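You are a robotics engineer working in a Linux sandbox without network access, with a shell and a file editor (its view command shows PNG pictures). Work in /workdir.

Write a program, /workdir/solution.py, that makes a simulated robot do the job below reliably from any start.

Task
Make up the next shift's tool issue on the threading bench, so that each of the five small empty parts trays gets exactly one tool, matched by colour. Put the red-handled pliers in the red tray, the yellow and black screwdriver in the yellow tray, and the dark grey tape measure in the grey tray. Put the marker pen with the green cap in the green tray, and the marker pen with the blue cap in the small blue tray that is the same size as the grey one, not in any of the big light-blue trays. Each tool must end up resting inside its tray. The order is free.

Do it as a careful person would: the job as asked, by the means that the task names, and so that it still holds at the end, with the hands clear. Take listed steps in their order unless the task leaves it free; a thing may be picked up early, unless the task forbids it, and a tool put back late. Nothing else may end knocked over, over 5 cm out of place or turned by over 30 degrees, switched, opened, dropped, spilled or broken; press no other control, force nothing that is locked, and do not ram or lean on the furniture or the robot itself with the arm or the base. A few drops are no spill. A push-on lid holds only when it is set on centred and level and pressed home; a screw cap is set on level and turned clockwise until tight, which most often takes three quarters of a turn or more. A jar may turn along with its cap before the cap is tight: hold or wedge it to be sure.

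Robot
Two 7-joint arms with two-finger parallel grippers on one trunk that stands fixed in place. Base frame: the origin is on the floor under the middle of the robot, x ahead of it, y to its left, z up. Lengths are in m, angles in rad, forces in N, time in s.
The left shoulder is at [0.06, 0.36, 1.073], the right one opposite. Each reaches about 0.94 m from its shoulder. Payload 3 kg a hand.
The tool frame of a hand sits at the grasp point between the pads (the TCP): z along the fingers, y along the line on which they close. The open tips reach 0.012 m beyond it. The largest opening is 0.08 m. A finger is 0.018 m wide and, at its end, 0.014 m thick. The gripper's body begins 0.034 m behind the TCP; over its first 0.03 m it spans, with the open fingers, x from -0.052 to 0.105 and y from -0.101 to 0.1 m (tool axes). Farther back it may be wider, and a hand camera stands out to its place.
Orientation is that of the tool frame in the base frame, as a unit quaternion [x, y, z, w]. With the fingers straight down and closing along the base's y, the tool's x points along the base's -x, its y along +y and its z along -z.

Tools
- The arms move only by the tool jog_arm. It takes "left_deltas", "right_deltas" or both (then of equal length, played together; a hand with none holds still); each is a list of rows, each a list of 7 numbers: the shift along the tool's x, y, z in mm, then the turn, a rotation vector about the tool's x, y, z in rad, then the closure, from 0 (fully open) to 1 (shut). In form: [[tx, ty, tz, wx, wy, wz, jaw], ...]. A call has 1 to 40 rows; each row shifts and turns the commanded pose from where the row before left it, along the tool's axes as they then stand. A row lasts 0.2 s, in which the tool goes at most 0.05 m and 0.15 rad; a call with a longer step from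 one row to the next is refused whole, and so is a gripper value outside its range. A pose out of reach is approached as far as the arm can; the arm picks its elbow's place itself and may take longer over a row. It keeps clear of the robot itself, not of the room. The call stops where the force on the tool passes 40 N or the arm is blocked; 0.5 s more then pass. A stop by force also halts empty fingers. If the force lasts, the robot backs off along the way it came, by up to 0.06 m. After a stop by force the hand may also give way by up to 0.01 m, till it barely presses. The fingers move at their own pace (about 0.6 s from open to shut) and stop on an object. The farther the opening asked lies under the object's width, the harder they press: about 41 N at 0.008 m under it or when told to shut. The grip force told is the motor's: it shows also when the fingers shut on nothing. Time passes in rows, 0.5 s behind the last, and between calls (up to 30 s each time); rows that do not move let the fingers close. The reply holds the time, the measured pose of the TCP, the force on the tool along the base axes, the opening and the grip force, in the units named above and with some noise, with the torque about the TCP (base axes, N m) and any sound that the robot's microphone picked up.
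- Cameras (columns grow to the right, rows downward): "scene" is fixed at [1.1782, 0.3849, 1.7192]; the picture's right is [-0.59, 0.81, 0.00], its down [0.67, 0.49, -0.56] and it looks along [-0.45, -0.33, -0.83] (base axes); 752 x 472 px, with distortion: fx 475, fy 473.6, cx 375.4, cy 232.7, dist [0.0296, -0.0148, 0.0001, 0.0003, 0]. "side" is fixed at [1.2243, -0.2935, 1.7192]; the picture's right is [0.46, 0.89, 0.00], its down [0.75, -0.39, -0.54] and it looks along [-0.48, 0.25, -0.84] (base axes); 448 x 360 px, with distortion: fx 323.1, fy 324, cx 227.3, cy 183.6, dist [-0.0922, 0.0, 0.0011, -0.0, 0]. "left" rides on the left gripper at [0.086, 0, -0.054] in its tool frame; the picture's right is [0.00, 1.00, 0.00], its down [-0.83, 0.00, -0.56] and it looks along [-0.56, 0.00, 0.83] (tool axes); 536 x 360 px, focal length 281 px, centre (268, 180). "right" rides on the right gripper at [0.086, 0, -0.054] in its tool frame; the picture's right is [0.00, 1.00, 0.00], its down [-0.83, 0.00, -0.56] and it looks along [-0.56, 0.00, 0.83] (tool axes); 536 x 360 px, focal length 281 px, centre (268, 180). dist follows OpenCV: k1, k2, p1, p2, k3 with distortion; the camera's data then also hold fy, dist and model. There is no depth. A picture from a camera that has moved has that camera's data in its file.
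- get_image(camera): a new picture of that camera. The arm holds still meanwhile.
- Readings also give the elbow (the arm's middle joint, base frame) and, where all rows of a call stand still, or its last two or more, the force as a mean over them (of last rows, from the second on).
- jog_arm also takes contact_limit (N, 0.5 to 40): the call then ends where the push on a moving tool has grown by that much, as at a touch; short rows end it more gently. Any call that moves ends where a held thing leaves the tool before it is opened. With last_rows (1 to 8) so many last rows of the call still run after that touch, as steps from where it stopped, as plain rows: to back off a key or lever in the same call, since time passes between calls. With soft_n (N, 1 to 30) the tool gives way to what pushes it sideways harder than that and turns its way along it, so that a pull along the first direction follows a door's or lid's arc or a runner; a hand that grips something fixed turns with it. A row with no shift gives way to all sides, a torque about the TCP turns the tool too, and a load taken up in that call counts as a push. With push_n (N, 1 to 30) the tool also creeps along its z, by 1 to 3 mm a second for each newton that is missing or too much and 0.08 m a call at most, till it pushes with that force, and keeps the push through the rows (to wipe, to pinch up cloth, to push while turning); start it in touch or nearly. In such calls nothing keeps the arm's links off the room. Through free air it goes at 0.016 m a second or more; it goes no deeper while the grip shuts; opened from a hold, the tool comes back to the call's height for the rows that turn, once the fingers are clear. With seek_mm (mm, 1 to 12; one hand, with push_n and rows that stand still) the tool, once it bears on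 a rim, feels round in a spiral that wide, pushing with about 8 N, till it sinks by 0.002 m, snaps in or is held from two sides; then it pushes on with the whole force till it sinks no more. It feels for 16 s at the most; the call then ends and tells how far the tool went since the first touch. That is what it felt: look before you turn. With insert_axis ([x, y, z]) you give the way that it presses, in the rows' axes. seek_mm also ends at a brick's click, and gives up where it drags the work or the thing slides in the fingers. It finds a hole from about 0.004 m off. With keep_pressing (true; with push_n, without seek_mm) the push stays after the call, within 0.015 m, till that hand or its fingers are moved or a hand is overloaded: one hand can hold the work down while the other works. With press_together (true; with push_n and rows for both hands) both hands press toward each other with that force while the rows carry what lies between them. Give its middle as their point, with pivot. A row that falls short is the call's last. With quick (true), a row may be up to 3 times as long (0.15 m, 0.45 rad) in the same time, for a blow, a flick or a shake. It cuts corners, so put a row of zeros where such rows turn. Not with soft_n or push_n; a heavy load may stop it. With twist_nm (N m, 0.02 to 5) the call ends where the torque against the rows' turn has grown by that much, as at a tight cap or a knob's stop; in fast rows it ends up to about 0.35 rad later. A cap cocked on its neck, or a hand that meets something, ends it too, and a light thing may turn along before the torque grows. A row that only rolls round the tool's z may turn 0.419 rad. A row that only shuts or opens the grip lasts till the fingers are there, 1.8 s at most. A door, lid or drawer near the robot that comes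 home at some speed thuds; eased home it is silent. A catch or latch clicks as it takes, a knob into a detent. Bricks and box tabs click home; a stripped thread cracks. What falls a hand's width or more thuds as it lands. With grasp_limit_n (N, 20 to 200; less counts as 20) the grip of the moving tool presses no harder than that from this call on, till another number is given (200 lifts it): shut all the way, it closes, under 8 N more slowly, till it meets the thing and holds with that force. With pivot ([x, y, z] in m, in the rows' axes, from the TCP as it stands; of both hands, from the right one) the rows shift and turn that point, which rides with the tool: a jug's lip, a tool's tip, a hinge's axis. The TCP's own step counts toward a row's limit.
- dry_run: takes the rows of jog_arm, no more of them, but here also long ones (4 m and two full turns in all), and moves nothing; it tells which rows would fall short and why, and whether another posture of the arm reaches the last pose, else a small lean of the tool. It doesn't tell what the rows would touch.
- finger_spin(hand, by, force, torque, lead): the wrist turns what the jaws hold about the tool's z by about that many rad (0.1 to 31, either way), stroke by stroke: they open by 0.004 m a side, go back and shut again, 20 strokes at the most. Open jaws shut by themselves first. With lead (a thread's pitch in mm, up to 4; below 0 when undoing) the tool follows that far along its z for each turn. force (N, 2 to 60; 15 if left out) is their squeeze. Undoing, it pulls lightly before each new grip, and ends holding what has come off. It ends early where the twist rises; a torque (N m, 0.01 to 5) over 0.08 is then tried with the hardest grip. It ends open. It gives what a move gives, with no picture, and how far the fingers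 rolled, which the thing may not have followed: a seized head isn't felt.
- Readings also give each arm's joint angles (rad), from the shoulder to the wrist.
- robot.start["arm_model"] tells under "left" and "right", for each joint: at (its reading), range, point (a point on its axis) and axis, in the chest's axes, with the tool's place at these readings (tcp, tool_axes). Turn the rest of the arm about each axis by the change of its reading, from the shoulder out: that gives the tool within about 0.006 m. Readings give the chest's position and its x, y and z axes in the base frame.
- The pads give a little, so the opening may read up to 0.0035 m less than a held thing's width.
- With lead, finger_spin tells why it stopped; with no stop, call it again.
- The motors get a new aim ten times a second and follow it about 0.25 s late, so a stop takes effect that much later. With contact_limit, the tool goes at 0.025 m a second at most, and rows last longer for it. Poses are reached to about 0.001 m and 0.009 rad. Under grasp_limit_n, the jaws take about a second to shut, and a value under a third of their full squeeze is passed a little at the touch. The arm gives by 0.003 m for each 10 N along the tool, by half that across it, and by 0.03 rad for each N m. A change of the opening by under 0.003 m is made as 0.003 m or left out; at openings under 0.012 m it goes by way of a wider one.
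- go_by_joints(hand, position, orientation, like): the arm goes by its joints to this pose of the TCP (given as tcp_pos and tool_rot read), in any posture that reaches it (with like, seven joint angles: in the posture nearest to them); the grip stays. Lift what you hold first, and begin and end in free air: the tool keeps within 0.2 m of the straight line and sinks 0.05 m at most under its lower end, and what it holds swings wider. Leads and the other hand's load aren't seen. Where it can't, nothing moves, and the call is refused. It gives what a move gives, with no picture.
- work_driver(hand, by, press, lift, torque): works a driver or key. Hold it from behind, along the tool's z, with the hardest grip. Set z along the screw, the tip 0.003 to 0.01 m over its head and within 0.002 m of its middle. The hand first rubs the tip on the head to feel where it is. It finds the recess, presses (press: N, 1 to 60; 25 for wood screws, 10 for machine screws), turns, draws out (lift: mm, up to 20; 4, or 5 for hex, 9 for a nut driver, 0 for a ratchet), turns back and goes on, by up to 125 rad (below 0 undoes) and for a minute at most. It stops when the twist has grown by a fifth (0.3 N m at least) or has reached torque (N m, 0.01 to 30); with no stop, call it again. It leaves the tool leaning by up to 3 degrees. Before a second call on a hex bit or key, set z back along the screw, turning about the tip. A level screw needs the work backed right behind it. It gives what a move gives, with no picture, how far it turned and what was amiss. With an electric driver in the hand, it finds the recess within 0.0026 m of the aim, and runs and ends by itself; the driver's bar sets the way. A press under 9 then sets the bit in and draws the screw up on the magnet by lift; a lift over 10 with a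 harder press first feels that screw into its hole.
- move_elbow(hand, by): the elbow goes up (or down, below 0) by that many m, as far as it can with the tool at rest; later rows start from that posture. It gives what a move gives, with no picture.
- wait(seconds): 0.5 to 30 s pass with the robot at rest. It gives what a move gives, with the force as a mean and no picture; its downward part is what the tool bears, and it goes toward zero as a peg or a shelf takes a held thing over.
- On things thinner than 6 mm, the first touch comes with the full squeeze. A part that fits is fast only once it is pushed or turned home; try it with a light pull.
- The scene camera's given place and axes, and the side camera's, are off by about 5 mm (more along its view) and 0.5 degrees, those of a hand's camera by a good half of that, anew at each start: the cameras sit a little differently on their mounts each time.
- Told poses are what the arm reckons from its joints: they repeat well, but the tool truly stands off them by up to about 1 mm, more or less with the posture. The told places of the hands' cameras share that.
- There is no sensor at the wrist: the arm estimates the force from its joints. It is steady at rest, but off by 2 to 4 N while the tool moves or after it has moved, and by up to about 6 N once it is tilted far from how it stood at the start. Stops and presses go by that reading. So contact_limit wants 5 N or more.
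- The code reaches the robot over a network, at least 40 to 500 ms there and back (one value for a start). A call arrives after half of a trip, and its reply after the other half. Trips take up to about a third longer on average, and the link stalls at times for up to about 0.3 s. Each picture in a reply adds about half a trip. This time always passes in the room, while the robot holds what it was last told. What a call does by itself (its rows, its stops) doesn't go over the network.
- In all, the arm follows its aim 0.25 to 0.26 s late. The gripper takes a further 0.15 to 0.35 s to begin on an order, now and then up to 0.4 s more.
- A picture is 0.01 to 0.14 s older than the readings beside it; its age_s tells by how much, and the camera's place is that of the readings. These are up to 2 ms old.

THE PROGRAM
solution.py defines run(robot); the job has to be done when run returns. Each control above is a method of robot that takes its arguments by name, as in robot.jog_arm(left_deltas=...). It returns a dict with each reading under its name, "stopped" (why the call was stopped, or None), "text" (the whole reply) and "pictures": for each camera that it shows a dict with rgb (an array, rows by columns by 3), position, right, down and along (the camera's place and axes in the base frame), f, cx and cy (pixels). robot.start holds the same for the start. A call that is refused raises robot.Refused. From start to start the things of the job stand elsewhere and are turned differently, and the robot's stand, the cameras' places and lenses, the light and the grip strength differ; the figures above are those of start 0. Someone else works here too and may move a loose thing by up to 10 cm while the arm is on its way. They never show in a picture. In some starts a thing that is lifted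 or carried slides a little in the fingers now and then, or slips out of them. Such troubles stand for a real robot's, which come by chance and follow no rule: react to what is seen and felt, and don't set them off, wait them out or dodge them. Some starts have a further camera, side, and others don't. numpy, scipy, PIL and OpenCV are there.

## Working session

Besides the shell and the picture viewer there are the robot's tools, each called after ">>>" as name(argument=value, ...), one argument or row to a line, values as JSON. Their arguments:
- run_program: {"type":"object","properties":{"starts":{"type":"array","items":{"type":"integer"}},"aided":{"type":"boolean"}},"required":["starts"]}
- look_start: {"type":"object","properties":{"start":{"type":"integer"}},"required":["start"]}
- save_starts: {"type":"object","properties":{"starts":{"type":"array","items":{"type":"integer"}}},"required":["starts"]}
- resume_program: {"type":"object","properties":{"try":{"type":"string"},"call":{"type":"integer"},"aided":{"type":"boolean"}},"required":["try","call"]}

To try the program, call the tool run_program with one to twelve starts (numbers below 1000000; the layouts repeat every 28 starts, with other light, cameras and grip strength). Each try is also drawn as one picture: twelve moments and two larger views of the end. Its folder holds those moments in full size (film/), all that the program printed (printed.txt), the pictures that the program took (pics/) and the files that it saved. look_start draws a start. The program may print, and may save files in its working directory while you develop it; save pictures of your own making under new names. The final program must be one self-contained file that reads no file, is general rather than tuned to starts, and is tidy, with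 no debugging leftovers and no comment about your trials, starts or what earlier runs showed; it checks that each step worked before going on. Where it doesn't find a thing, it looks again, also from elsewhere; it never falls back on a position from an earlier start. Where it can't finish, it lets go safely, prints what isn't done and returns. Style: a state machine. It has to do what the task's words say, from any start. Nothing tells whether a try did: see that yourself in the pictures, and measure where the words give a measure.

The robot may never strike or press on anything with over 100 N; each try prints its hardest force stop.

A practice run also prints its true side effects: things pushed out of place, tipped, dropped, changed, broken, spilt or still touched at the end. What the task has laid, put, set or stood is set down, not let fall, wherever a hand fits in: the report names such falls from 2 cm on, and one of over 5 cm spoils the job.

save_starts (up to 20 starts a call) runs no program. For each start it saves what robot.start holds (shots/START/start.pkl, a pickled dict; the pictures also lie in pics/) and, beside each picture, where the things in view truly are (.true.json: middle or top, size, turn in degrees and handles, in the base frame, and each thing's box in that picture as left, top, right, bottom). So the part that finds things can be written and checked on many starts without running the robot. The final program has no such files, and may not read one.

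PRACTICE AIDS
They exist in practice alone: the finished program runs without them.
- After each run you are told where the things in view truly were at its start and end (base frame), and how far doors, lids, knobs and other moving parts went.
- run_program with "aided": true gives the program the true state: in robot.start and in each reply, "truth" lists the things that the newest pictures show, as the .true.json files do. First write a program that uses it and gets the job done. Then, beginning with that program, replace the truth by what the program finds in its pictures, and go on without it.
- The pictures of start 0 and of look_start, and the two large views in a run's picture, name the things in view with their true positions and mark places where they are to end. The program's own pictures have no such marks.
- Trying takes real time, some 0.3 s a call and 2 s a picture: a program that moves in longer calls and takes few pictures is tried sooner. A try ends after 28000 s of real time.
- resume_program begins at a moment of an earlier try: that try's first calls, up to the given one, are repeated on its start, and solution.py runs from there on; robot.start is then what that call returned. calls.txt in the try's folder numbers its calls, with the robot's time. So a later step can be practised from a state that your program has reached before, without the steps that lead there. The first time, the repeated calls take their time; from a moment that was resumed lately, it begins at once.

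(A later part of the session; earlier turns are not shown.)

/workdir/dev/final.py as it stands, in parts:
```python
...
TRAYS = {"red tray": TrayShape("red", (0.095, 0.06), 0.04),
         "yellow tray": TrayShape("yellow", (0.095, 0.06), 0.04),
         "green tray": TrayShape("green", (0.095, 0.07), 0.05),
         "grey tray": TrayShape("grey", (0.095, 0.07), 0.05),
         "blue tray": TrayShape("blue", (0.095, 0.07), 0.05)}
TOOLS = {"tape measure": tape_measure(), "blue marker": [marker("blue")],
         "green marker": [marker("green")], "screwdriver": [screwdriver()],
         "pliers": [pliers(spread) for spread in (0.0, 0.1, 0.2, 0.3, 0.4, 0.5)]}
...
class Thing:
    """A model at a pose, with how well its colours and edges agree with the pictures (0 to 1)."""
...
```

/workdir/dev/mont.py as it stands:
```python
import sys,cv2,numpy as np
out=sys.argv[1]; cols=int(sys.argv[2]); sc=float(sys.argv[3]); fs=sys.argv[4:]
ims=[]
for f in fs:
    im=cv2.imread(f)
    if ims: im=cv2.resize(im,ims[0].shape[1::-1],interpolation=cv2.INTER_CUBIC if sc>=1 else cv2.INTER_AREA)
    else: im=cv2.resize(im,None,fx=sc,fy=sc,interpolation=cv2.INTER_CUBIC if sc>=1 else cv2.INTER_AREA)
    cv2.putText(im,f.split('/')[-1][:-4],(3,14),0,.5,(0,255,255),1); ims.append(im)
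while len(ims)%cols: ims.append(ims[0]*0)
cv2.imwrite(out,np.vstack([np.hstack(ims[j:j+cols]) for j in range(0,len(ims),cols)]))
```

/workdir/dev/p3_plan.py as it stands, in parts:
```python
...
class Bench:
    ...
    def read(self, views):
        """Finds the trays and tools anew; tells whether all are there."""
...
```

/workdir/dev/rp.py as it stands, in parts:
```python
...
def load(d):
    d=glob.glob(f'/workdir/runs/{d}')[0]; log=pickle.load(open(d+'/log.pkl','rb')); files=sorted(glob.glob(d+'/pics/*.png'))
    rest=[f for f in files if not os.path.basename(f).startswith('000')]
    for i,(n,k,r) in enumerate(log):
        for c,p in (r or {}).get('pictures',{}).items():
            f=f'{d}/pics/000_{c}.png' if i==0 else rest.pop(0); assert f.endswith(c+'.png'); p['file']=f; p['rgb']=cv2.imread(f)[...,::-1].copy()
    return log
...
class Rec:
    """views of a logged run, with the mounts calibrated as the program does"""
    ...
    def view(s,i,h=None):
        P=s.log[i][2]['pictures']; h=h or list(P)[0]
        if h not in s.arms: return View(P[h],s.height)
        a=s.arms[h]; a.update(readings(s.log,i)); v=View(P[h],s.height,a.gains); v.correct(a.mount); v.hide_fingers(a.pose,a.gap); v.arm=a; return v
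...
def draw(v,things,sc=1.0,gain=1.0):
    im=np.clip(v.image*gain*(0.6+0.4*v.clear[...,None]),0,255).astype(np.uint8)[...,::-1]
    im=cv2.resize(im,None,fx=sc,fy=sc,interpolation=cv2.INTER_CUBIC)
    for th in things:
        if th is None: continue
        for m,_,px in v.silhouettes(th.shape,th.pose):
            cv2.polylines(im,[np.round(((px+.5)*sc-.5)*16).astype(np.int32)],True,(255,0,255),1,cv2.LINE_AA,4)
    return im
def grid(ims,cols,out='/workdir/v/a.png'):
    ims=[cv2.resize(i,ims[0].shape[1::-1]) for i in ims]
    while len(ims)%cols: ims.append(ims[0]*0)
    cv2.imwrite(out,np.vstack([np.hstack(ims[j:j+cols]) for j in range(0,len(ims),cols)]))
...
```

>>> run_program(
  starts=[129,130,131,132,133,134],
  aided=true,
)

```text
start 129: the program ran to its end; ended at 924 s after 341 calls; force stops 0; side effects: station done was pushed out of place; marker was dropped, not set down; tape measure was dropped, not set down; marker pen was let fall 6 cm into its place; tape measure was let fall 10 cm into its place; picture: runs/017_start129/film.png
truly, at the start (base frame, m): pliers middle [0.778, -0.409, 0.758], turned 3.0 degrees; parts tray middle [0.88, -0.26, 0.77], turned 0.0 degrees; cross screwdriver middle [0.697, -0.153, 0.761], turned -45.0 degrees; parts tray middle [0.937, -0.104, 0.77], turned -173.0 degrees; marker pen middle [0.742, 0.049, 0.759], turned -79.0 degrees; parts tray middle [0.88, 0.05, 0.775], turned 0.0 degrees; tape measure middle [0.637, 0.068, 0.783], turned -75.0 degrees; parts tray middle [0.88, 0.21, 0.775], turned 0.0 degrees; marker pen middle [0.771, 0.567, 0.759], turned -109.0 degrees; parts tray middle [0.919, 0.418, 0.775], turned -108.0 degrees
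truly, at the end (base frame, m): pliers middle [0.776, -0.312, 0.762], turned -47.0 degrees; parts tray middle [0.783, -0.302, 0.77], turned -24.0 degrees; cross screwdriver middle [0.944, -0.098, 0.763], turned 15.0 degrees; parts tray middle [0.937, -0.102, 0.77], turned -174.0 degrees; marker pen middle [0.872, 0.05, 0.762], turned -19.0 degrees; parts tray middle [0.88, 0.05, 0.775], turned 0.0 degrees; tape measure middle [0.961, 0.241, 0.77], turned -96.0 degrees; parts tray middle [0.91, 0.214, 0.775], turned -1.0 degrees; marker pen middle [0.907, 0.412, 0.762], turned -109.0 degrees; parts tray middle [0.919, 0.418, 0.775], turned -108.0 degrees; insulating sleeve middle [0.813, -0.7, 0.823], turned -151.0 degrees; insulating sleeve middle [0.868, -0.696, 0.823], turned 115.0 degrees
Not done properly: tape measure fell into the grey tray and could not be retaken.
ca | TA ap gr li ca re | BL ap gr li ca re | SC ap gr li ca re | PL ap gr li ca re | GR ap gr li ca re | SC ok | PL ap gr li ca al fi ca al fi ca al fi ca al fi ca al fi ca al fi lo ca di ca al lo ca re | BL ok | GR~ ok | GR ok | PL~ ap gr | TA~ ap dr | PL~ ap gr | PL ok | TA~ ap | TA~ ap gr | fi 924s real 1994s

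start 130: the program ran to its end; ended at 927 s after 359 calls; force stops 0; side effects: marker was dropped, not set down; tape measure was dropped, not set down; marker pen was let fall 7 cm into its place; tape measure was let fall 8 cm into its place; picture: runs/017_start130/film.png
truly, at the start (base frame, m): pliers middle [0.792, -0.498, 0.758], turned -179.0 degrees; parts tray middle [0.9, -0.299, 0.77], turned -138.0 degrees; cross screwdriver middle [0.679, -0.123, 0.761], turned 7.0 degrees; parts tray middle [0.88, -0.11, 0.77], turned 0.0 degrees; marker pen middle [0.736, 0.015, 0.759], turned 90.0 degrees; parts tray middle [0.88, 0.05, 0.775], turned 0.0 degrees; tape measure middle [0.71, 0.247, 0.783], turned -103.0 degrees; parts tray middle [0.88, 0.21, 0.775], turned 0.0 degrees; marker pen middle [0.672, 0.366, 0.759], turned -122.0 degrees; parts tray middle [0.839, 0.482, 0.775], turned -69.0 degrees
truly, at the end (base frame, m): pliers middle [0.899, -0.299, 0.762], turned -139.0 degrees; parts tray middle [0.901, -0.301, 0.77], turned -138.0 degrees; cross screwdriver middle [0.885, -0.106, 0.765], turned 6.0 degrees; parts tray middle [0.88, -0.11, 0.77], turned 0.0 degrees; marker pen middle [0.869, 0.048, 0.763], turned -22.0 degrees; parts tray middle [0.88, 0.05, 0.775], turned 0.0 degrees; tape measure middle [0.851, 0.217, 0.787], turned 0.0 degrees; parts tray middle [0.885, 0.212, 0.775], turned 0.0 degrees; marker pen middle [0.834, 0.483, 0.763], turned -41.0 degrees; parts tray middle [0.839, 0.482, 0.775], turned -69.0 degrees; insulating sleeve middle [0.813, -0.7, 0.823], turned -151.0 degrees; insulating sleeve middle [0.868, -0.696, 0.823], turned 115.0 degrees
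Done: each tool rests in its tray.
ca | TA ap gr li ca re | BL ap gr li ca re | SC ap gr li ca re | SC ok | GR ap gr li ca re | PL ap gr li ca re | PL ap gr | PL~ ap gr li ca al lo ca al lo ca al lo ca al lo ca al lo ca al lo ca di re | PL ok | GR~ ap gr li ca al ca al lo re | GR ok | BL~ ap gr li ca al ca al lo re | BL ok | TA~ ap dr | TA~ ap gr li ca al ca al lo re | TA ok | fi 926s real 1967s

start 131: the program ran to its end; ended at 1109 s after 412 calls; force stops 0; side effects: marker was dropped, not set down; tape measure was dropped, not set down; marker was dropped, not set down; cross screwdriver was let fall 4 cm into its place; marker pen was let fall 7 cm into its place; tape measure was let fall 7 cm into its place; picture: runs/017_start131/film.png
truly, at the start (base frame, m): pliers middle [0.709, -0.483, 0.758], turned 100.0 degrees; parts tray middle [0.933, -0.422, 0.77], turned -4.0 degrees; cross screwdriver middle [0.653, -0.223, 0.761], turned -111.0 degrees; parts tray middle [0.88, -0.21, 0.77], turned 0.0 degrees; marker pen middle [0.67, 0.005, 0.759], turned -101.0 degrees; parts tray middle [0.88, -0.05, 0.775], turned 0.0 degrees; tape measure middle [0.747, 0.093, 0.783], turned -101.0 degrees; parts tray middle [0.88, 0.11, 0.775], turned 0.0 degrees; marker pen middle [0.859, 0.435, 0.759], turned 31.0 degrees; parts tray middle [0.88, 0.27, 0.775], turned 0.0 degrees
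truly, at the end (base frame, m): pliers middle [0.777, -0.453, 0.758], turned 119.0 degrees; parts tray middle [0.916, -0.41, 0.77], turned 5.0 degrees; cross screwdriver middle [0.879, -0.225, 0.765], turned -18.0 degrees; parts tray middle [0.88, -0.21, 0.77], turned 0.0 degrees; marker pen middle [0.873, -0.057, 0.763], turned -172.0 degrees; parts tray middle [0.88, -0.05, 0.775], turned 0.0 degrees; tape measure middle [0.845, 0.122, 0.787], turned 0.0 degrees; parts tray middle [0.88, 0.11, 0.775], turned 0.0 degrees; marker pen middle [0.871, 0.295, 0.762], turned 18.0 degrees; parts tray middle [0.88, 0.27, 0.775], turned 0.0 degrees
Not done: pliers not seen resting in the red tray.
ca | TA ap gr li ca re | BL ap gr li ca re | GR ap gr | SC ap gr li ca re | PL ap gr li ca re | GR ap gr li ca re | PL ap gr | TA~ ap gr li ca al ca al lo re | TA ok | SC~ ok | SC ok | BL~ ap gr li ca al ca al ca al lo re | BL ok | PL~ ap dr | GR~ ap gr li ca al ca al lo re | GR ok | PL~ ap dr | PL~ ap dr | PL~ ap dr | PL ap ap | PL ap | PL ap | PL ap | fi 1109s real 3137s

start 132: the program ran to its end; ended at 840 s after 345 calls; force stops 0; side effects: count tray was pushed out of place; line driver was dropped, not set down; marker was dropped, not set down; marker was dropped, not set down; cross screwdriver was let fall 7 cm into its place; marker pen was let fall 8 cm into its place; picture: runs/017_start132/film.png
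truly, at the start (base frame, m): pliers middle [0.722, -0.477, 0.758], turned -13.0 degrees; parts tray middle [0.737, -0.314, 0.77], turned 43.0 degrees; cross screwdriver middle [0.709, -0.118, 0.761], turned -48.0 degrees; parts tray middle [0.88, -0.11, 0.77], turned 0.0 degrees; marker pen middle [0.659, 0.029, 0.759], turned 85.0 degrees; parts tray middle [0.88, 0.05, 0.775], turned 0.0 degrees; tape measure middle [0.709, 0.192, 0.783], turned 154.0 degrees; parts tray middle [0.88, 0.21, 0.775], turned 0.0 degrees; marker pen middle [0.731, 0.565, 0.759], turned -21.0 degrees; parts tray middle [0.904, 0.413, 0.775], turned -158.0 degrees
truly, at the end (base frame, m): pliers middle [0.729, -0.304, 0.762], turned -137.0 degrees; parts tray middle [0.737, -0.314, 0.77], turned 43.0 degrees; cross screwdriver middle [0.877, -0.099, 0.765], turned 24.0 degrees; parts tray middle [0.88, -0.11, 0.77], turned 0.0 degrees; marker pen middle [0.874, 0.069, 0.763], turned -1.0 degrees; parts tray middle [0.885, 0.047, 0.775], turned -1.0 degrees; tape measure middle [0.723, 0.143, 0.788], turned 61.0 degrees; parts tray middle [0.721, 0.137, 0.775], turned 66.0 degrees; marker pen middle [0.903, 0.411, 0.762], turned -170.0 degrees; parts tray middle [0.904, 0.413, 0.775], turned -158.0 degrees; insulating sleeve middle [0.813, -0.7, 0.823], turned -151.0 degrees; insulating sleeve middle [0.868, -0.696, 0.823], turned 115.0 degrees
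Done: each tool rests in its tray.
ca | TA ap gr li ca re | BL ap gr li ca re | GR ap gr li ca re | SC ap gr li ca re | PL ap gr li ca re | SC ok | PL ap gr li ca al fi lo re | TA~ ap gr li ca al ca al lo ca al lo ca al lo ca al lo ca al lo ca di re | BL~ ap gr li ca al ca al lo ca al lo ca al lo ca al lo ca al lo ca di re | TA ap gr li ca al lo ca al lo re | BL ok | GR~ ok | GR ok | fi 839s real 1721s

start 133: the program ran to its end; ended at 563 s after 189 calls; force stops 0; side effects: tape measure was dropped, not set down; marker was dropped, not set down; tape measure was let fall 9 cm into its place; marker pen was let fall 7 cm into its place; picture: runs/017_start133/film.png
truly, at the start (base frame, m): pliers middle [0.717, -0.551, 0.758], turned 83.0 degrees; parts tray middle [0.825, -0.342, 0.77], turned -19.0 degrees; cross screwdriver middle [0.64, -0.278, 0.761], turned 74.0 degrees; parts tray middle [0.88, -0.16, 0.77], turned 0.0 degrees; marker pen middle [0.751, -0.115, 0.759], turned 83.0 degrees; parts tray middle [0.835, 0.068, 0.775], turned 175.0 degrees; tape measure middle [0.634, 0.188, 0.783], turned 74.0 degrees; parts tray middle [0.87, 0.233, 0.775], turned 2.0 degrees; marker pen middle [0.697, 0.505, 0.759], turned 87.0 degrees; parts tray middle [0.912, 0.413, 0.775], turned 164.0 degrees
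truly, at the end (base frame, m): pliers middle [0.717, -0.551, 0.758], turned 83.0 degrees; parts tray middle [0.825, -0.342, 0.77], turned -19.0 degrees; cross screwdriver middle [0.64, -0.278, 0.761], turned 74.0 degrees; parts tray middle [0.88, -0.16, 0.77], turned 0.0 degrees; marker pen middle [0.751, -0.115, 0.759], turned 83.0 degrees; parts tray middle [0.835, 0.068, 0.775], turned 175.0 degrees; tape measure middle [0.838, 0.231, 0.787], turned 34.0 degrees; parts tray middle [0.87, 0.233, 0.775], turned 2.0 degrees; marker pen middle [0.893, 0.415, 0.764], turned 21.0 degrees; parts tray middle [0.912, 0.413, 0.775], turned 164.0 degrees
Not done: tape measure not seen resting in the grey tray.
Not done: green marker not seen resting in the green tray.
Not done: screwdriver not seen resting in the yellow tray.
Not done: pliers not seen resting in the red tray.
ca | TA ap gr li ca re | BL ap gr li ca re | BL~ ap dr | BL~ ap ok | BL ok | fi 563s real 1425s

start 134: the program ran to its end; ended at 818 s after 334 calls; force stops 0; side effects: line pliers was dropped, not set down; line driver was dropped, not set down; marker was dropped, not set down; tape measure was dropped, not set down; pliers was let fall 8 cm into its place; cross screwdriver was let fall 6 cm into its place; picture: runs/017_start134/film.png
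truly, at the start (base frame, m): pliers middle [0.801, -0.589, 0.758], turned 50.0 degrees; parts tray middle [0.813, -0.378, 0.77], turned 15.0 degrees; cross screwdriver middle [0.657, -0.114, 0.761], turned 75.0 degrees; parts tray middle [0.826, -0.206, 0.77], turned 1.0 degrees; marker pen middle [0.735, -0.035, 0.759], turned -79.0 degrees; parts tray middle [0.88, -0.05, 0.775], turned 0.0 degrees; tape measure middle [0.708, 0.093, 0.783], turned 92.0 degrees; parts tray middle [0.88, 0.11, 0.775], turned 0.0 degrees; marker pen middle [0.719, 0.443, 0.759], turned -65.0 degrees; parts tray middle [0.895, 0.312, 0.775], turned -85.0 degrees
truly, at the end (base frame, m): pliers middle [0.814, -0.386, 0.762], turned 15.0 degrees; parts tray middle [0.813, -0.378, 0.77], turned 15.0 degrees; cross screwdriver middle [0.827, -0.194, 0.763], turned 14.0 degrees; parts tray middle [0.826, -0.206, 0.77], turned 1.0 degrees; marker pen middle [0.85, -0.048, 0.764], turned -49.0 degrees; parts tray middle [0.88, -0.05, 0.775], turned 0.0 degrees; tape measure middle [0.858, 0.105, 0.77], turned 94.0 degrees; parts tray middle [0.88, 0.108, 0.775], turned 0.0 degrees; marker pen middle [0.872, 0.287, 0.762], turned -59.0 degrees; parts tray middle [0.895, 0.312, 0.775], turned -85.0 degrees
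Not done properly: tape measure fell into the grey tray and could not be retaken.
Not done properly: green marker fell into the green tray and could not be retaken.
ca | TA ap gr li ca re | BL ap gr | SC ap gr li ca re | BL ap gr li ca re | BL ok | PL ap gr li ca re | GR ap gr li ca re | SC~ ap gr li ca al ca al lo re | SC ok | PL~ ok | PL ok | TA~ ap dr | GR~ ap dr | TA~ ap | TA~ ap | TA~ ap | TA~ ap | TA~ ap | TA~ ap | TA~ ap | TA~ ap | fi 818s real 1725s
```

```bash
cd /workdir/runs; grep -E "SURVEY>|CALIB" 017_start133/trace.txt | cut -c1-330 | sed -n '1,3p;$p'; python /workdir/dev/mont.py /workdir/v/a.png 2 1.0 $(ls 017_start133/pics/*.png | sed -n '13,16p')
```

```text
[12 10s] CALIBRATE>SURVEY z0.7491 ends -0.620 0.632
[30 50s] SURVEY>CHOOSE gr 0.836,0.068,175 0.68/0.92 | gr 0.871,0.233,2 0.79/0.91 | bl 0.912,0.414,164 0.80/0.99 | bl 0.696,0.505,87 0.89/1.00 | ta 0.634,0.187,73 0.54/0.99 q 0.03 0.05
[60 139s] SURVEY>CHOOSE gr 0.836,0.068,175 0.68/0.92 | bl 0.912,0.414,164 0.79/0.99 | bl 0.696,0.505,87 0.89/1.00 | ta 0.839,0.231,34 0.52/0.98 q -0.13 -0.18
[189 563s] SURVEY>CHOOSE gr 0.836,0.068,175 0.69/0.92 | bl 0.912,0.414,164 0.74/0.99 | bl* 0.893,0.417,21 0.66/1.00 | ta2 0.837,0.230,-147 0.58/0.96 q -0.18 -0.09
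```

View /workdir/v/a.png

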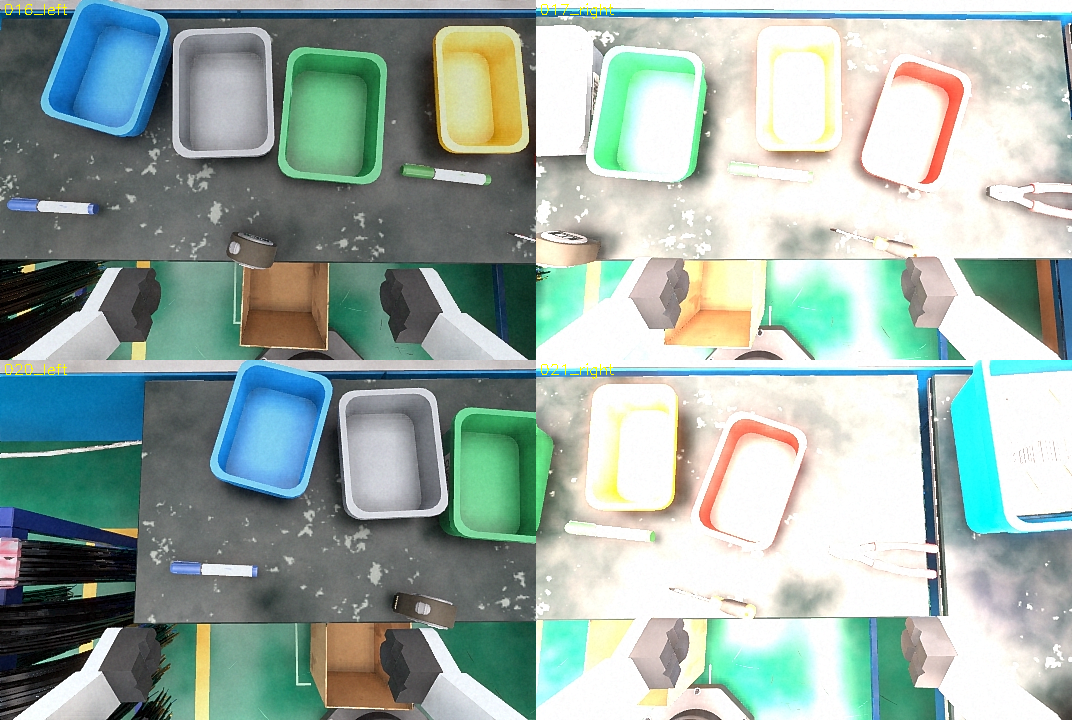

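```bash
cd /workdir/runs; python /workdir/dev/mont.py /workdir/v/a.png 4 0.6 017_start133/pics/000_*.png $(ls 017_start133/pics/*right.png | sed -n '2,13p'); cat 017_start133/pics/017_right.json; python - <<'E'
import glob,cv2,numpy as np,os
out=[]
for f in sorted(glob.glob('/workdir/shots/*/pics/*.png')+glob.glob('/workdir/runs/*/pics/000_*.png')):
    if f.endswith(('left.png','right.png')):
        im=cv2.imread(f); out.append(((im.min(2)>245).mean(),np.median(im[:200]),f[9:]))
out.sort(reverse=True); print(len(out)); [print(round(a,2),b,c) for a,b,c in out[:14]]
E
```

```text
{"position": [0.69, -0.1602, 1.207], "right": [0.0025, -1.0, 0.0046], "down": [-0.9942, -0.003, -0.108], "along": [0.108, -0.0044, -0.9942], "f": 280.9, "cx": 268.0, "cy": 180.0, "age_s": 0.047}198
0.23 206.0 runs/017_start133/pics/000_right.png
0.06 116.0 shots/24/pics/000_right.png
0.04 102.0 runs/016_start123/pics/000_right.png
0.04 102.0 shots/20/pics/000_right.png
0.04 108.0 shots/6/pics/000_left.png
0.04 99.0 runs/015_start114/pics/000_right.png
0.04 87.0 shots/15/pics/000_right.png
0.04 87.0 runs/013_start15/pics/000_right.png
0.04 85.0 runs/014_start103/pics/000_right.png
0.04 76.0 runs/016_start128/pics/000_right.png
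0.04 73.0 runs/016_start128/pics/000_left.png
0.04 98.0 runs/017_start132/pics/000_right.png
0.03 95.0 shots/21/pics/000_right.png
0.03 85.0 runs/007_start29/pics/000_right.png
```

View /workdir/v/a.png

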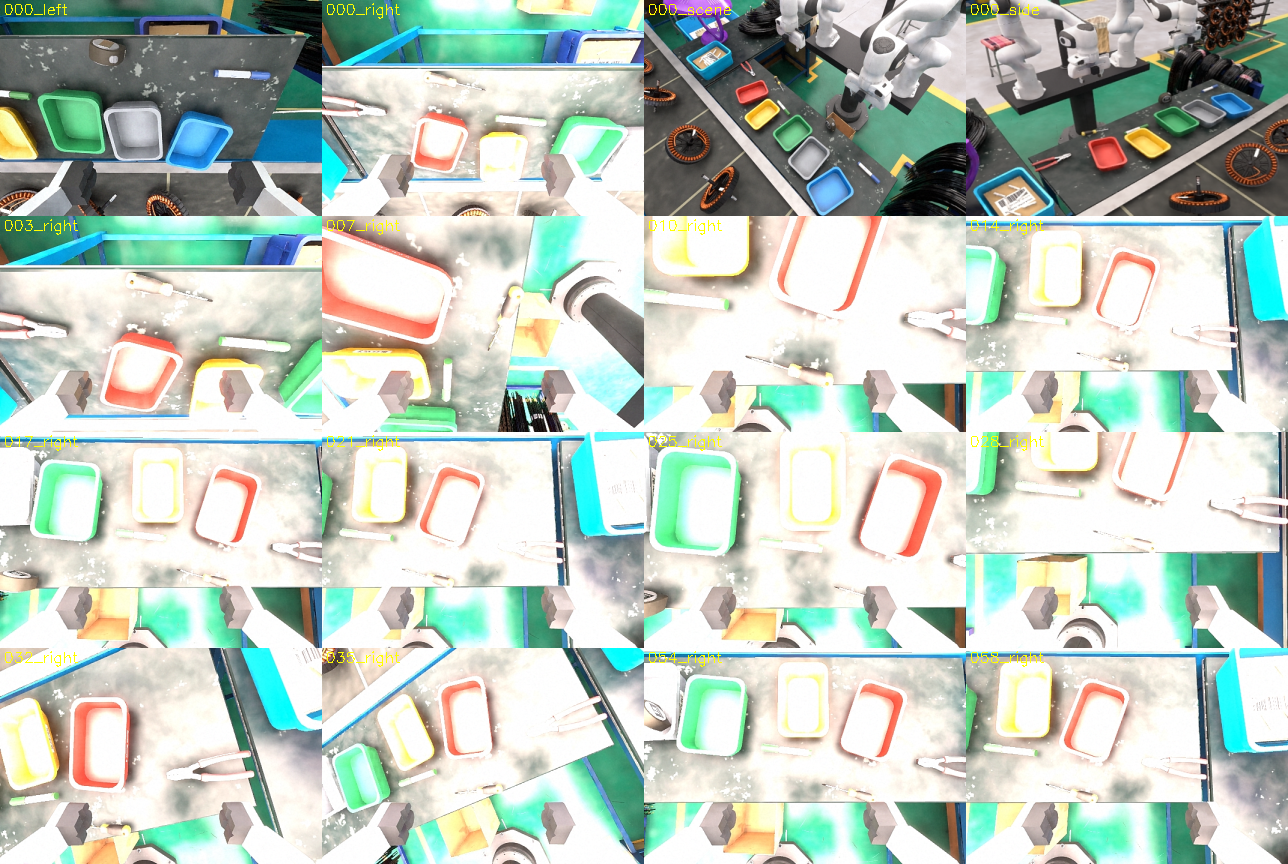

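>>> save_starts(
  starts=[133,161,189,217,200,201,202,203,204,205,206,207,208,209,210,211,212,213,214,215],
)

```text
shots/133: start.pkl, pics/000_scene.true.json, pics/000_right.true.json, pics/000_left.true.json, pics/000_side.true.json
shots/161: start.pkl, pics/000_scene.true.json, pics/000_right.true.json, pics/000_left.true.json, pics/000_side.true.json
shots/189: start.pkl, pics/000_scene.true.json, pics/000_right.true.json, pics/000_left.true.json, pics/000_side.true.json
shots/217: start.pkl, pics/000_scene.true.json, pics/000_right.true.json, pics/000_left.true.json, pics/000_side.true.json
shots/200: start.pkl, pics/000_scene.true.json, pics/000_right.true.json, pics/000_left.true.json, pics/000_side.true.json
shots/201: start.pkl, pics/000_scene.true.json, pics/000_right.true.json, pics/000_left.true.json, pics/000_side.true.json
shots/202: start.pkl, pics/000_scene.true.json, pics/000_right.true.json, pics/000_left.true.json, pics/000_side.true.json
shots/203: start.pkl, pics/000_scene.true.json, pics/000_right.true.json, pics/000_left.true.json, pics/000_side.true.json
shots/204: start.pkl, pics/000_scene.true.json, pics/000_right.true.json, pics/000_left.true.json, pics/000_side.true.json
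shots/205: start.pkl, pics/000_scene.true.json, pics/000_right.true.json, pics/000_left.true.json, pics/000_side.true.json
shots/206: start.pkl, pics/000_scene.true.json, pics/000_right.true.json, pics/000_left.true.json, pics/000_side.true.json
shots/207: start.pkl, pics/000_scene.true.json, pics/000_right.true.json, pics/000_left.true.json, pics/000_side.true.json
shots/208: start.pkl, pics/000_scene.true.json, pics/000_right.true.json, pics/000_left.true.json, pics/000_side.true.json
shots/209: start.pkl, pics/000_scene.true.json, pics/000_right.true.json, pics/000_left.true.json, pics/000_side.true.json
shots/210: start.pkl, pics/000_scene.true.json, pics/000_right.true.json, pics/000_left.true.json, pics/000_side.true.json
shots/211: start.pkl, pics/000_scene.true.json, pics/000_right.true.json, pics/000_left.true.json, pics/000_side.true.json
shots/212: start.pkl, pics/000_scene.true.json, pics/000_right.true.json, pics/000_left.true.json, pics/000_side.true.json
shots/213: start.pkl, pics/000_scene.true.json, pics/000_right.true.json, pics/000_left.true.json, pics/000_side.true.json
shots/214: start.pkl, pics/000_scene.true.json, pics/000_right.true.json, pics/000_left.true.json, pics/000_side.true.json
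shots/215: start.pkl, pics/000_scene.true.json, pics/000_right.true.json, pics/000_left.true.json, pics/000_side.true.json
```

```bash
cd /workdir; cat > dev/d13.py <<'E'
import glob,cv2,numpy as np,re
out={}
for f in sorted(glob.glob('/workdir/shots/*/pics/*.png')+glob.glob('/workdir/runs/*/pics/000_*.png')):
    im=cv2.imread(f); s=re.search(r'(?:shots/|start)(\d+)',f).group(1); c=f.split('_')[-1][:-4]
    out[(s,c,f.split('/')[2] if s=='133' else '')]=(int(np.percentile(im,30)),round((im.min(2)>245).mean(),2))
for c in('left','right','scene','side'):
    v=sorted(((a,k[0]+k[2]) for k,a in out.items() if k[1]==c)); print(c,len(v),'dark',v[:3],'bright',v[-5:])
print(len({k[0] for k in out}),'starts')
E
python dev/d13.py
```

```text
left 95 dark [((50, np.float64(0.0)), '29'), ((54, np.float64(0.0)), '2'), ((54, np.float64(0.0)), '211')] bright [((88, np.float64(0.03)), '116'), ((88, np.float64(0.03)), '189'), ((89, np.float64(0.03)), '114'), ((89, np.float64(0.03)), '14'), ((90, np.float64(0.02)), '8')]
right 95 dark [((54, np.float64(0.0)), '131'), ((55, np.float64(0.0)), '27'), ((57, np.float64(0.0)), '18')] bright [((84, np.float64(0.04)), '123'), ((86, np.float64(0.04)), '20'), ((97, np.float64(0.06)), '24'), ((176, np.float64(0.23)), '133runs'), ((176, np.float64(0.23)), '133shots')]
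scene 95 dark [((43, np.float64(0.0)), '217'), ((50, np.float64(0.0)), '131'), ((50, np.float64(0.0)), '2')] bright [((76, np.float64(0.03)), '107'), ((79, np.float64(0.04)), '132'), ((80, np.float64(0.0)), '214'), ((84, np.float64(0.01)), '39'), ((85, np.float64(0.06)), '120')]
side 95 dark [((48, np.float64(0.0)), '127'), ((49, np.float64(0.0)), '18'), ((49, np.float64(0.0)), '2')] bright [((75, np.float64(0.03)), '120'), ((75, np.float64(0.05)), '105'), ((79, np.float64(0.0)), '39'), ((79, np.float64(0.03)), '114'), ((96, np.float64(0.11)), '25')]
94 starts
```

>>> save_starts(
  starts=[300,301,302,303,304,305,306,307,308,309,310,311,312,313,314,315,316,317,318,319],
)

```text
shots/300: start.pkl, pics/000_scene.true.json, pics/000_right.true.json, pics/000_left.true.json, pics/000_side.true.json
shots/301: start.pkl, pics/000_scene.true.json, pics/000_right.true.json, pics/000_left.true.json, pics/000_side.true.json
shots/302: start.pkl, pics/000_scene.true.json, pics/000_right.true.json, pics/000_left.true.json, pics/000_side.true.json
shots/303: start.pkl, pics/000_scene.true.json, pics/000_right.true.json, pics/000_left.true.json, pics/000_side.true.json
shots/304: start.pkl, pics/000_scene.true.json, pics/000_right.true.json, pics/000_left.true.json, pics/000_side.true.json
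shots/305: start.pkl, pics/000_scene.true.json, pics/000_right.true.json, pics/000_left.true.json, pics/000_side.true.json
shots/306: start.pkl, pics/000_scene.true.json, pics/000_right.true.json, pics/000_left.true.json, pics/000_side.true.json
shots/307: start.pkl, pics/000_scene.true.json, pics/000_right.true.json, pics/000_left.true.json, pics/000_side.true.json
shots/308: start.pkl, pics/000_scene.true.json, pics/000_right.true.json, pics/000_left.true.json, pics/000_side.true.json
shots/309: start.pkl, pics/000_scene.true.json, pics/000_right.true.json, pics/000_left.true.json, pics/000_side.true.json
shots/310: start.pkl, pics/000_scene.true.json, pics/000_right.true.json, pics/000_left.true.json, pics/000_side.true.json
shots/311: start.pkl, pics/000_scene.true.json, pics/000_right.true.json, pics/000_left.true.json, pics/000_side.true.json
shots/312: start.pkl, pics/000_scene.true.json, pics/000_right.true.json, pics/000_left.true.json, pics/000_side.true.json
shots/313: start.pkl, pics/000_scene.true.json, pics/000_right.true.json, pics/000_left.true.json, pics/000_side.true.json
shots/314: start.pkl, pics/000_scene.true.json, pics/000_right.true.json, pics/000_left.true.json, pics/000_side.true.json
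shots/315: start.pkl, pics/000_scene.true.json, pics/000_right.true.json, pics/000_left.true.json, pics/000_side.true.json
shots/316: start.pkl, pics/000_scene.true.json, pics/000_right.true.json, pics/000_left.true.json, pics/000_side.true.json
shots/317: start.pkl, pics/000_scene.true.json, pics/000_right.true.json, pics/000_left.true.json, pics/000_side.true.json
shots/318: start.pkl, pics/000_scene.true.json, pics/000_right.true.json, pics/000_left.true.json, pics/000_side.true.json
shots/319: start.pkl, pics/000_scene.true.json, pics/000_right.true.json, pics/000_left.true.json, pics/000_side.true.json
```

>>> save_starts(
  starts=[320,321,322,323,324,325,326,327,328,329,330,331,332,333,334,335,336,337,338,339],
)

```text
shots/320: start.pkl, pics/000_scene.true.json, pics/000_right.true.json, pics/000_left.true.json, pics/000_side.true.json
shots/321: start.pkl, pics/000_scene.true.json, pics/000_right.true.json, pics/000_left.true.json, pics/000_side.true.json
shots/322: start.pkl, pics/000_scene.true.json, pics/000_right.true.json, pics/000_left.true.json, pics/000_side.true.json
shots/323: start.pkl, pics/000_scene.true.json, pics/000_right.true.json, pics/000_left.true.json, pics/000_side.true.json
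shots/324: start.pkl, pics/000_scene.true.json, pics/000_right.true.json, pics/000_left.true.json, pics/000_side.true.json
shots/325: start.pkl, pics/000_scene.true.json, pics/000_right.true.json, pics/000_left.true.json, pics/000_side.true.json
shots/326: start.pkl, pics/000_scene.true.json, pics/000_right.true.json, pics/000_left.true.json, pics/000_side.true.json
shots/327: start.pkl, pics/000_scene.true.json, pics/000_right.true.json, pics/000_left.true.json, pics/000_side.true.json
shots/328: start.pkl, pics/000_scene.true.json, pics/000_right.true.json, pics/000_left.true.json, pics/000_side.true.json
shots/329: start.pkl, pics/000_scene.true.json, pics/000_right.true.json, pics/000_left.true.json, pics/000_side.true.json
shots/330: start.pkl, pics/000_scene.true.json, pics/000_right.true.json, pics/000_left.true.json, pics/000_side.true.json
shots/331: start.pkl, pics/000_scene.true.json, pics/000_right.true.json, pics/000_left.true.json, pics/000_side.true.json
shots/332: start.pkl, pics/000_scene.true.json, pics/000_right.true.json, pics/000_left.true.json, pics/000_side.true.json
shots/333: start.pkl, pics/000_scene.true.json, pics/000_right.true.json, pics/000_left.true.json, pics/000_side.true.json
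shots/334: start.pkl, pics/000_scene.true.json, pics/000_right.true.json, pics/000_left.true.json, pics/000_side.true.json
shots/335: start.pkl, pics/000_scene.true.json, pics/000_right.true.json, pics/000_left.true.json, pics/000_side.true.json
shots/336: start.pkl, pics/000_scene.true.json, pics/000_right.true.json, pics/000_left.true.json, pics/000_side.true.json
shots/337: start.pkl, pics/000_scene.true.json, pics/000_right.true.json, pics/000_left.true.json, pics/000_side.true.json
shots/338: start.pkl, pics/000_scene.true.json, pics/000_right.true.json, pics/000_left.true.json, pics/000_side.true.json
shots/339: start.pkl, pics/000_scene.true.json, pics/000_right.true.json, pics/000_left.true.json, pics/000_side.true.json
```

>>> save_starts(
  starts=[340,341,342,343,344,345,346,347,348,349,350,351,352,353,354,355,356,357,358,359],
)

```text
shots/340: start.pkl, pics/000_scene.true.json, pics/000_right.true.json, pics/000_left.true.json, pics/000_side.true.json
shots/341: start.pkl, pics/000_scene.true.json, pics/000_right.true.json, pics/000_left.true.json, pics/000_side.true.json
shots/342: start.pkl, pics/000_scene.true.json, pics/000_right.true.json, pics/000_left.true.json, pics/000_side.true.json
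shots/343: start.pkl, pics/000_scene.true.json, pics/000_right.true.json, pics/000_left.true.json, pics/000_side.true.json
shots/344: start.pkl, pics/000_scene.true.json, pics/000_right.true.json, pics/000_left.true.json, pics/000_side.true.json
shots/345: start.pkl, pics/000_scene.true.json, pics/000_right.true.json, pics/000_left.true.json, pics/000_side.true.json
shots/346: start.pkl, pics/000_scene.true.json, pics/000_right.true.json, pics/000_left.true.json, pics/000_side.true.json
shots/347: start.pkl, pics/000_scene.true.json, pics/000_right.true.json, pics/000_left.true.json, pics/000_side.true.json
shots/348: start.pkl, pics/000_scene.true.json, pics/000_right.true.json, pics/000_left.true.json, pics/000_side.true.json
shots/349: start.pkl, pics/000_scene.true.json, pics/000_right.true.json, pics/000_left.true.json, pics/000_side.true.json
shots/350: start.pkl, pics/000_scene.true.json, pics/000_right.true.json, pics/000_left.true.json, pics/000_side.true.json
shots/351: start.pkl, pics/000_scene.true.json, pics/000_right.true.json, pics/000_left.true.json, pics/000_side.true.json
shots/352: start.pkl, pics/000_scene.true.json, pics/000_right.true.json, pics/000_left.true.json, pics/000_side.true.json
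shots/353: start.pkl, pics/000_scene.true.json, pics/000_right.true.json, pics/000_left.true.json, pics/000_side.true.json
shots/354: start.pkl, pics/000_scene.true.json, pics/000_right.true.json, pics/000_left.true.json, pics/000_side.true.json
shots/355: start.pkl, pics/000_scene.true.json, pics/000_right.true.json, pics/000_left.true.json, pics/000_side.true.json
shots/356: start.pkl, pics/000_scene.true.json, pics/000_right.true.json, pics/000_left.true.json, pics/000_side.true.json
shots/357: start.pkl, pics/000_scene.true.json, pics/000_right.true.json, pics/000_left.true.json, pics/000_side.true.json
shots/358: start.pkl, pics/000_scene.true.json, pics/000_right.true.json, pics/000_left.true.json, pics/000_side.true.json
shots/359: start.pkl, pics/000_scene.true.json, pics/000_right.true.json, pics/000_left.true.json, pics/000_side.true.json
```

>>> save_starts(
  starts=[360,361,362,363,364,365,366,367,368,369,370,371,372,373,374,375,376,377,378,379],
)

```text
shots/360: start.pkl, pics/000_scene.true.json, pics/000_right.true.json, pics/000_left.true.json, pics/000_side.true.json
shots/361: start.pkl, pics/000_scene.true.json, pics/000_right.true.json, pics/000_left.true.json, pics/000_side.true.json
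shots/362: start.pkl, pics/000_scene.true.json, pics/000_right.true.json, pics/000_left.true.json, pics/000_side.true.json
shots/363: start.pkl, pics/000_scene.true.json, pics/000_right.true.json, pics/000_left.true.json, pics/000_side.true.json
shots/364: start.pkl, pics/000_scene.true.json, pics/000_right.true.json, pics/000_left.true.json, pics/000_side.true.json
shots/365: start.pkl, pics/000_scene.true.json, pics/000_right.true.json, pics/000_left.true.json, pics/000_side.true.json
shots/366: start.pkl, pics/000_scene.true.json, pics/000_right.true.json, pics/000_left.true.json, pics/000_side.true.json
shots/367: start.pkl, pics/000_scene.true.json, pics/000_right.true.json, pics/000_left.true.json, pics/000_side.true.json
shots/368: start.pkl, pics/000_scene.true.json, pics/000_right.true.json, pics/000_left.true.json, pics/000_side.true.json
shots/369: start.pkl, pics/000_scene.true.json, pics/000_right.true.json, pics/000_left.true.json, pics/000_side.true.json
shots/370: start.pkl, pics/000_scene.true.json, pics/000_right.true.json, pics/000_left.true.json, pics/000_side.true.json
shots/371: start.pkl, pics/000_scene.true.json, pics/000_right.true.json, pics/000_left.true.json, pics/000_side.true.json
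shots/372: start.pkl, pics/000_scene.true.json, pics/000_right.true.json, pics/000_left.true.json, pics/000_side.true.json
shots/373: start.pkl, pics/000_scene.true.json, pics/000_right.true.json, pics/000_left.true.json, pics/000_side.true.json
shots/374: start.pkl, pics/000_scene.true.json, pics/000_right.true.json, pics/000_left.true.json, pics/000_side.true.json
shots/375: start.pkl, pics/000_scene.true.json, pics/000_right.true.json, pics/000_left.true.json, pics/000_side.true.json
shots/376: start.pkl, pics/000_scene.true.json, pics/000_right.true.json, pics/000_left.true.json, pics/000_side.true.json
shots/377: start.pkl, pics/000_scene.true.json, pics/000_right.true.json, pics/000_left.true.json, pics/000_side.true.json
shots/378: start.pkl, pics/000_scene.true.json, pics/000_right.true.json, pics/000_left.true.json, pics/000_side.true.json
shots/379: start.pkl, pics/000_scene.true.json, pics/000_right.true.json, pics/000_left.true.json, pics/000_side.true.json
```

```bash
cd /workdir; python dev/d13.py | sed 's/np.float64//g'; python - <<'E'
import glob
print('no side:',[d for d in glob.glob('/workdir/shots/*') if not glob.glob(d+'/pics/*side.png')][:10])
E
```

```text
left 175 dark [((45, (0.0)), '311'), ((50, (0.0)), '29'), ((54, (0.0)), '2')] bright [((90, (0.05)), '373'), ((92, (0.04)), '379'), ((93, (0.04)), '353'), ((93, (0.05)), '303'), ((94, (0.05)), '310')]
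right 175 dark [((50, (0.0)), '352'), ((50, (0.0)), '371'), ((53, (0.0)), '324')] bright [((89, (0.03)), '344'), ((95, (0.07)), '377'), ((97, (0.06)), '24'), ((176, (0.23)), '133runs'), ((176, (0.23)), '133shots')]
scene 175 dark [((43, (0.0)), '217'), ((44, (0.0)), '334'), ((45, (0.0)), '318')] bright [((80, (0.0)), '214'), ((80, (0.05)), '345'), ((80, (0.06)), '368'), ((84, (0.01)), '39'), ((85, (0.06)), '120')]
side 175 dark [((44, (0.0)), '325'), ((45, (0.0)), '319'), ((48, (0.0)), '127')] bright [((75, (0.05)), '105'), ((76, (0.02)), '320'), ((79, (0.0)), '39'), ((79, (0.03)), '114'), ((96, (0.11)), '25')]
174 starts
no side: []
```

```bash
cd /workdir/dev; python d9.py 017_start129 p t; python d9.py 017_start132 t b p; python d9.py 017_start131 p;  python d9.py 017_start130 p; cd ../runs; grep -A9 -E "^\[[0-9]+ [0-9]+s\] CHOOSE>APPROACH tape measure left cost [0-9.]+ spot 0" 017_start132/trace.txt | cut -c1-170 | head -12;  grep -A8 -E "CHOOSE>APPROACH pliers" 017_start129/trace.txt | sed -n '11,19p' | cut -c1-170
```

```text
== 017_start129
  pliers 
     [72] 8.5 CAR ->([0.854,-0.294,0.78],-1.0,14)seen([0.854,-0.287,0.782],0.64,0.98) 
     [130] 10.9 CAR ->([0.75,-0.305,0.78],-44.0,15)seen([0.756,-0.3,0.782],0.66,0.99) 
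     [255] 7.7 RELAY GRA ->([0.75,-0.305,0.78],-44.0,15)seen([0.756,-0.3,0.782],0.66,0.99) 
     [281] 10.8 RELAY GRA ->([0.75,-0.305,0.78],-44.0,15)seen([0.756,-0.3,0.783],0.67,0.99) 
     [295] 11.5 LOW ->([0.776,-0.312,0.762],-47.0,1)seen([0.783,-0.307,0.762],0.64,0.98)
  tape measure 
     [18] 0.5 CAR ->([0.935,0.227,0.77],-66.0,90)seen([0.935,0.228,0.771],0.72,1.0) 
     [267] 21.0 DRAG ->([0.915,0.21,0.77],-63.0,90)seen([0.914,0.212,0.771],0.65,0.96) 
     [317] 15.3 RELAY APP ->([0.915,0.21,0.77],-63.0,90)seen([0.914,0.212,0.771],0.66,0.97) 
     [326] 15.6 RELAY GRA ->([0.961,0.241,0.77],-96.0,90)seen([0.961,0.243,0.771],0.75,0.97)
== 017_start132
  tape measure 
     [18] 0.4 CAR ->([0.928,0.254,0.788],-5.0,103)seen([0.929,0.255,0.788],0.6,0.99) 
     [157] 4.0 RELAY ->([0.691,0.203,0.792],18.0,102)seenNone 
     [253] 1.2 LOW ->([0.723,0.143,0.788],61.0,103)seen([0.724,0.144,0.788],0.58,0.96)
  blue marker 
     [36] 3.2 CAR ->([0.898,0.418,0.763],14.0,0)seen([0.897,0.42,0.764],0.66,0.99) 
     [211] 7.6 RELAY ->([0.774,0.276,0.758],141.0,54)seen([0.774,0.275,0.76],0.88,1.0) 
     [280] 5.2 LOW ->([0.903,0.411,0.762],-170.0,36)seen([0.904,0.41,0.764],0.66,1.0)
  pliers 
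     [91] 6.5 CAR ->([0.729,-0.332,0.778],-116.0,12)seen([0.735,-0.337,0.778],0.63,0.95) 
     [131] 18.3 LOW ->([0.729,-0.304,0.762],-137.0,1)seen([0.733,-0.31,0.763],0.65,0.97)
== 017_start131
  pliers 
     [87] 9.4 CAR ->([0.82,-0.444,0.777],95.0,50)seen([0.817,-0.443,0.758],0.56,0.98) 
     [123] 12.4 GRA ->([0.78,-0.446,0.758],91.0,179)seen([0.786,-0.443,0.758],0.64,1.0) 
     [274] 11.3 DRAG ->([0.779,-0.448,0.758],98.0,179)seen([0.784,-0.444,0.758],0.63,0.99) 
     [333] 11.3 DRAG ->([0.778,-0.45,0.758],105.0,179)seen([0.783,-0.446,0.758],0.63,1.0) 
     [347] 11.4 DRAG ->([0.778,-0.452,0.758],113.0,179)seen([0.782,-0.446,0.758],0.64,1.0) 
     [361] 11.6 DRAG ->([0.777,-0.453,0.758],119.0,179)seen([0.781,-0.446,0.758],0.64,1.0) 
     [375] 21.7 APP ->([0.777,-0.453,0.758],119.0,179)seen([0.781,-0.446,0.758],0.64,1.0) 
     [385] 22.3 APP ->([0.777,-0.453,0.758],119.0,179)seen([0.781,-0.446,0.758],0.64,1.0) 
     [394] 20.9 APP ->([0.777,-0.453,0.758],119.0,179)seen([0.781,-0.446,0.758],0.64,1.0) 
     [403] 22.4
== 017_start130
  pliers 
     [111] 10.8 CAR ->([0.841,-0.336,0.787],-163.0,22)seen([0.84,-0.343,0.795],0.54,0.95) 
     [130] 14.6 GRA ->([0.851,-0.347,0.787],-151.0,19)seen([0.853,-0.355,0.792],0.54,0.97) 
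     [145] 3.2 RELAY ->([0.673,-0.192,0.758],-99.0,1)seen([0.68,-0.195,0.757],0.62,1.0) 
     [186] 7.2 LOW ->([0.899,-0.299,0.762],-139.0,1)seen([0.904,-0.307,0.761],0.64,0.94)
[157 387s] CHOOSE>APPROACH tape measure left cost 4.0 spot 0.07051651084470788 at 0.006 lean 30/30 open 0.079
[159 404s] APPROACH>GRASP 0.928,0.255,180 0.66/0.98 d [0.7 0.4 1.5]
[164 418s] GRASP>LIFT gap 0.0363 F 25.9 off [0.3 0.7 0.7] bias [0. 0. 0.] moved 1
[165 421s] LIFT>CARRY 
[166 426s] CARRY>ALIGN gap 0.0359
[167 426s] ALIGN>CARRY hold [-0.  0. -0.  0.  0.  0.] tray 0.881,0.211,-0 0.57/1.00 d [0. 0.] fall -4
[168 431s] CARRY>ALIGN gap 0.0359
[169 431s] ALIGN>LOWER hold [-0.  0. -0.  0.  0.  0.] tray 0.881,0.211,-0 0.57/1.00 d [0. 0.] fall -4
[171 438s] LOWER>CARRY off [ 0.5  0.9 36.7] touch
[172 440s] CARRY>ALIGN gap 0.0359
[130 316s] CHOOSE>APPROACH pliers right cost 10.9 spot None at -0.012 lean 6/15 open 0.079
[132 348s] APPROACH>GRASP 0.858,-0.287,-1 0.73/0.97 d [ 3.3 -0.4  0.3]
[137 361s] GRASP>LIFT gap 0.0546 F 34.2 off [-1.  -0.9 -0.5] bias [-1.  -0.9  1.5] moved 0
[138 364s] LIFT>CARRY 
[139 365s] CARRY>ALIGN gap 0.0542
[140 365s] ALIGN>FIND_TRAY hold [-0.  -0.4 -0.7 -0.5  1.  -0.5] tray 0.880,-0.260,180 0.72/0.96 d [0. 0.] fall 10
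[144 365s] FIND_TRAY>CARRY 
[145 370s] CARRY>ALIGN gap 0.0541
[146 370s] ALIGN>FIND_TRAY hold [-0.   0.6 -3.9 -0.1 12.9  0.5] tray 0.882,-0.251,7 0.74/0.96 d [0. 0.] fall 3
```

```bash
cd /workdir/runs; grep -A2 -E "CHOOSE>APPROACH pliers" 017_start131/trace.txt | grep -v "^--\|SURVEY>CH" | cut -c1-150 | sed -n '4,40p'; cd ../dev; cat > d11.py <<'E'
exec(open('/workdir/dev/rp.py').read())
R=Rec('017_start131'); S=pickle.load(open('/workdir/runs/017_start131/states.pkl','rb')); ims=[]
for s in S:
    if s[1]=='APPROACH' and s[3]['name']=='pliers' and s[0]>200:
        c=max(j for j in R.pics if j<=s[0]); v=R.view(c); ims.append(draw(v,[Thing(TOOLS['pliers'][0],s[3]['tool']),Thing(TRAYS['red tray'],s[4]['red tray'][0])],.8))
grid(ims[:9],3)
E
python d11.py
```

```text
[123 290s] CHOOSE>APPROACH pliers right cost 12.4 spot None at 0.013 lean 16/25 open 0.074
[125 306s] APPROACH>GRASP 0.819,-0.449,98 0.50/0.92 d [-3.7 -1.4  0.2]
[131 325s] GRASP>SURVEY gap 0.0749 F 0.0 off [-0.3 -0.2 85.4] bias [0. 0. 0.] moved 0
[274 697s] CHOOSE>APPROACH pliers right cost 11.3 spot -0.13714840822226973 at 0.040 lean 1/ DRAG [-20.  -4.  -0.]
[276 718s] APPROACH>DRAG 0.787,-0.444,90 0.65/1.00 d [-0.6 -0.7  0. ]
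[281 732s] DRAG>SURVEY 
[333 866s] CHOOSE>APPROACH pliers right cost 11.3 spot -0.13715374797662042 at 0.040 lean 0/ DRAG [-20.  -6.  -0.]
[335 878s] APPROACH>DRAG 0.785,-0.446,98 0.67/0.99 d [-1.4 -0.8 -0. ]
[340 893s] DRAG>SURVEY 
[347 906s] CHOOSE>APPROACH pliers right cost 11.4 spot -0.13714641793538634 at 0.042 lean 0/ DRAG [-20.  -8.  -0.]
[349 918s] APPROACH>DRAG 0.784,-0.446,105 0.69/0.97 d [-1.1 -0.7 -0.1]
[354 933s] DRAG>SURVEY 
[361 946s] CHOOSE>APPROACH pliers right cost 11.6 spot -0.137031232021016 at 0.041 lean 0/ DRAG [-24. -11.  -0.]
[363 960s] APPROACH>DRAG 0.783,-0.447,112 0.67/0.97 d [-1.3 -0.7 -0.3]
[368 974s] DRAG>SURVEY 
[375 987s] CHOOSE>APPROACH pliers right cost 21.7 spot None at 0.016 lean 28/23 open 0.055
[377 1003s] APPROACH>APPROACH 0.782,-0.448,119 0.66/0.96 d [-2.4 -0.1 -0. ]
[379 1006s] APPROACH>SURVEY 0.783,-0.449,119 0.67/0.98 d [-1.4 -0.2  0. ]
[385 1018s] CHOOSE>APPROACH pliers right cost 22.3 spot None at 0.016 lean 28/25 open 0.055
[387 1034s] APPROACH>SURVEY 0.783,-0.450,119 0.67/1.00 d [-4.9  0.   0. ]
[394 1050s] CHOOSE>APPROACH pliers right cost 20.9 spot None at 0.015 lean 27/22 open 0.055
[396 1064s] APPROACH>SURVEY 0.783,-0.450,119 0.66/1.00 d [-5.  -0.3  0.1]
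[403 1080s] CHOOSE>APPROACH pliers right cost 22.4 spot None at 0.015 lean 27/24 open 0.055
[405 1093s] APPROACH>SURVEY 0.783,-0.450,119 0.66/0.98 d [-3.9 -0.1  0.1]
```

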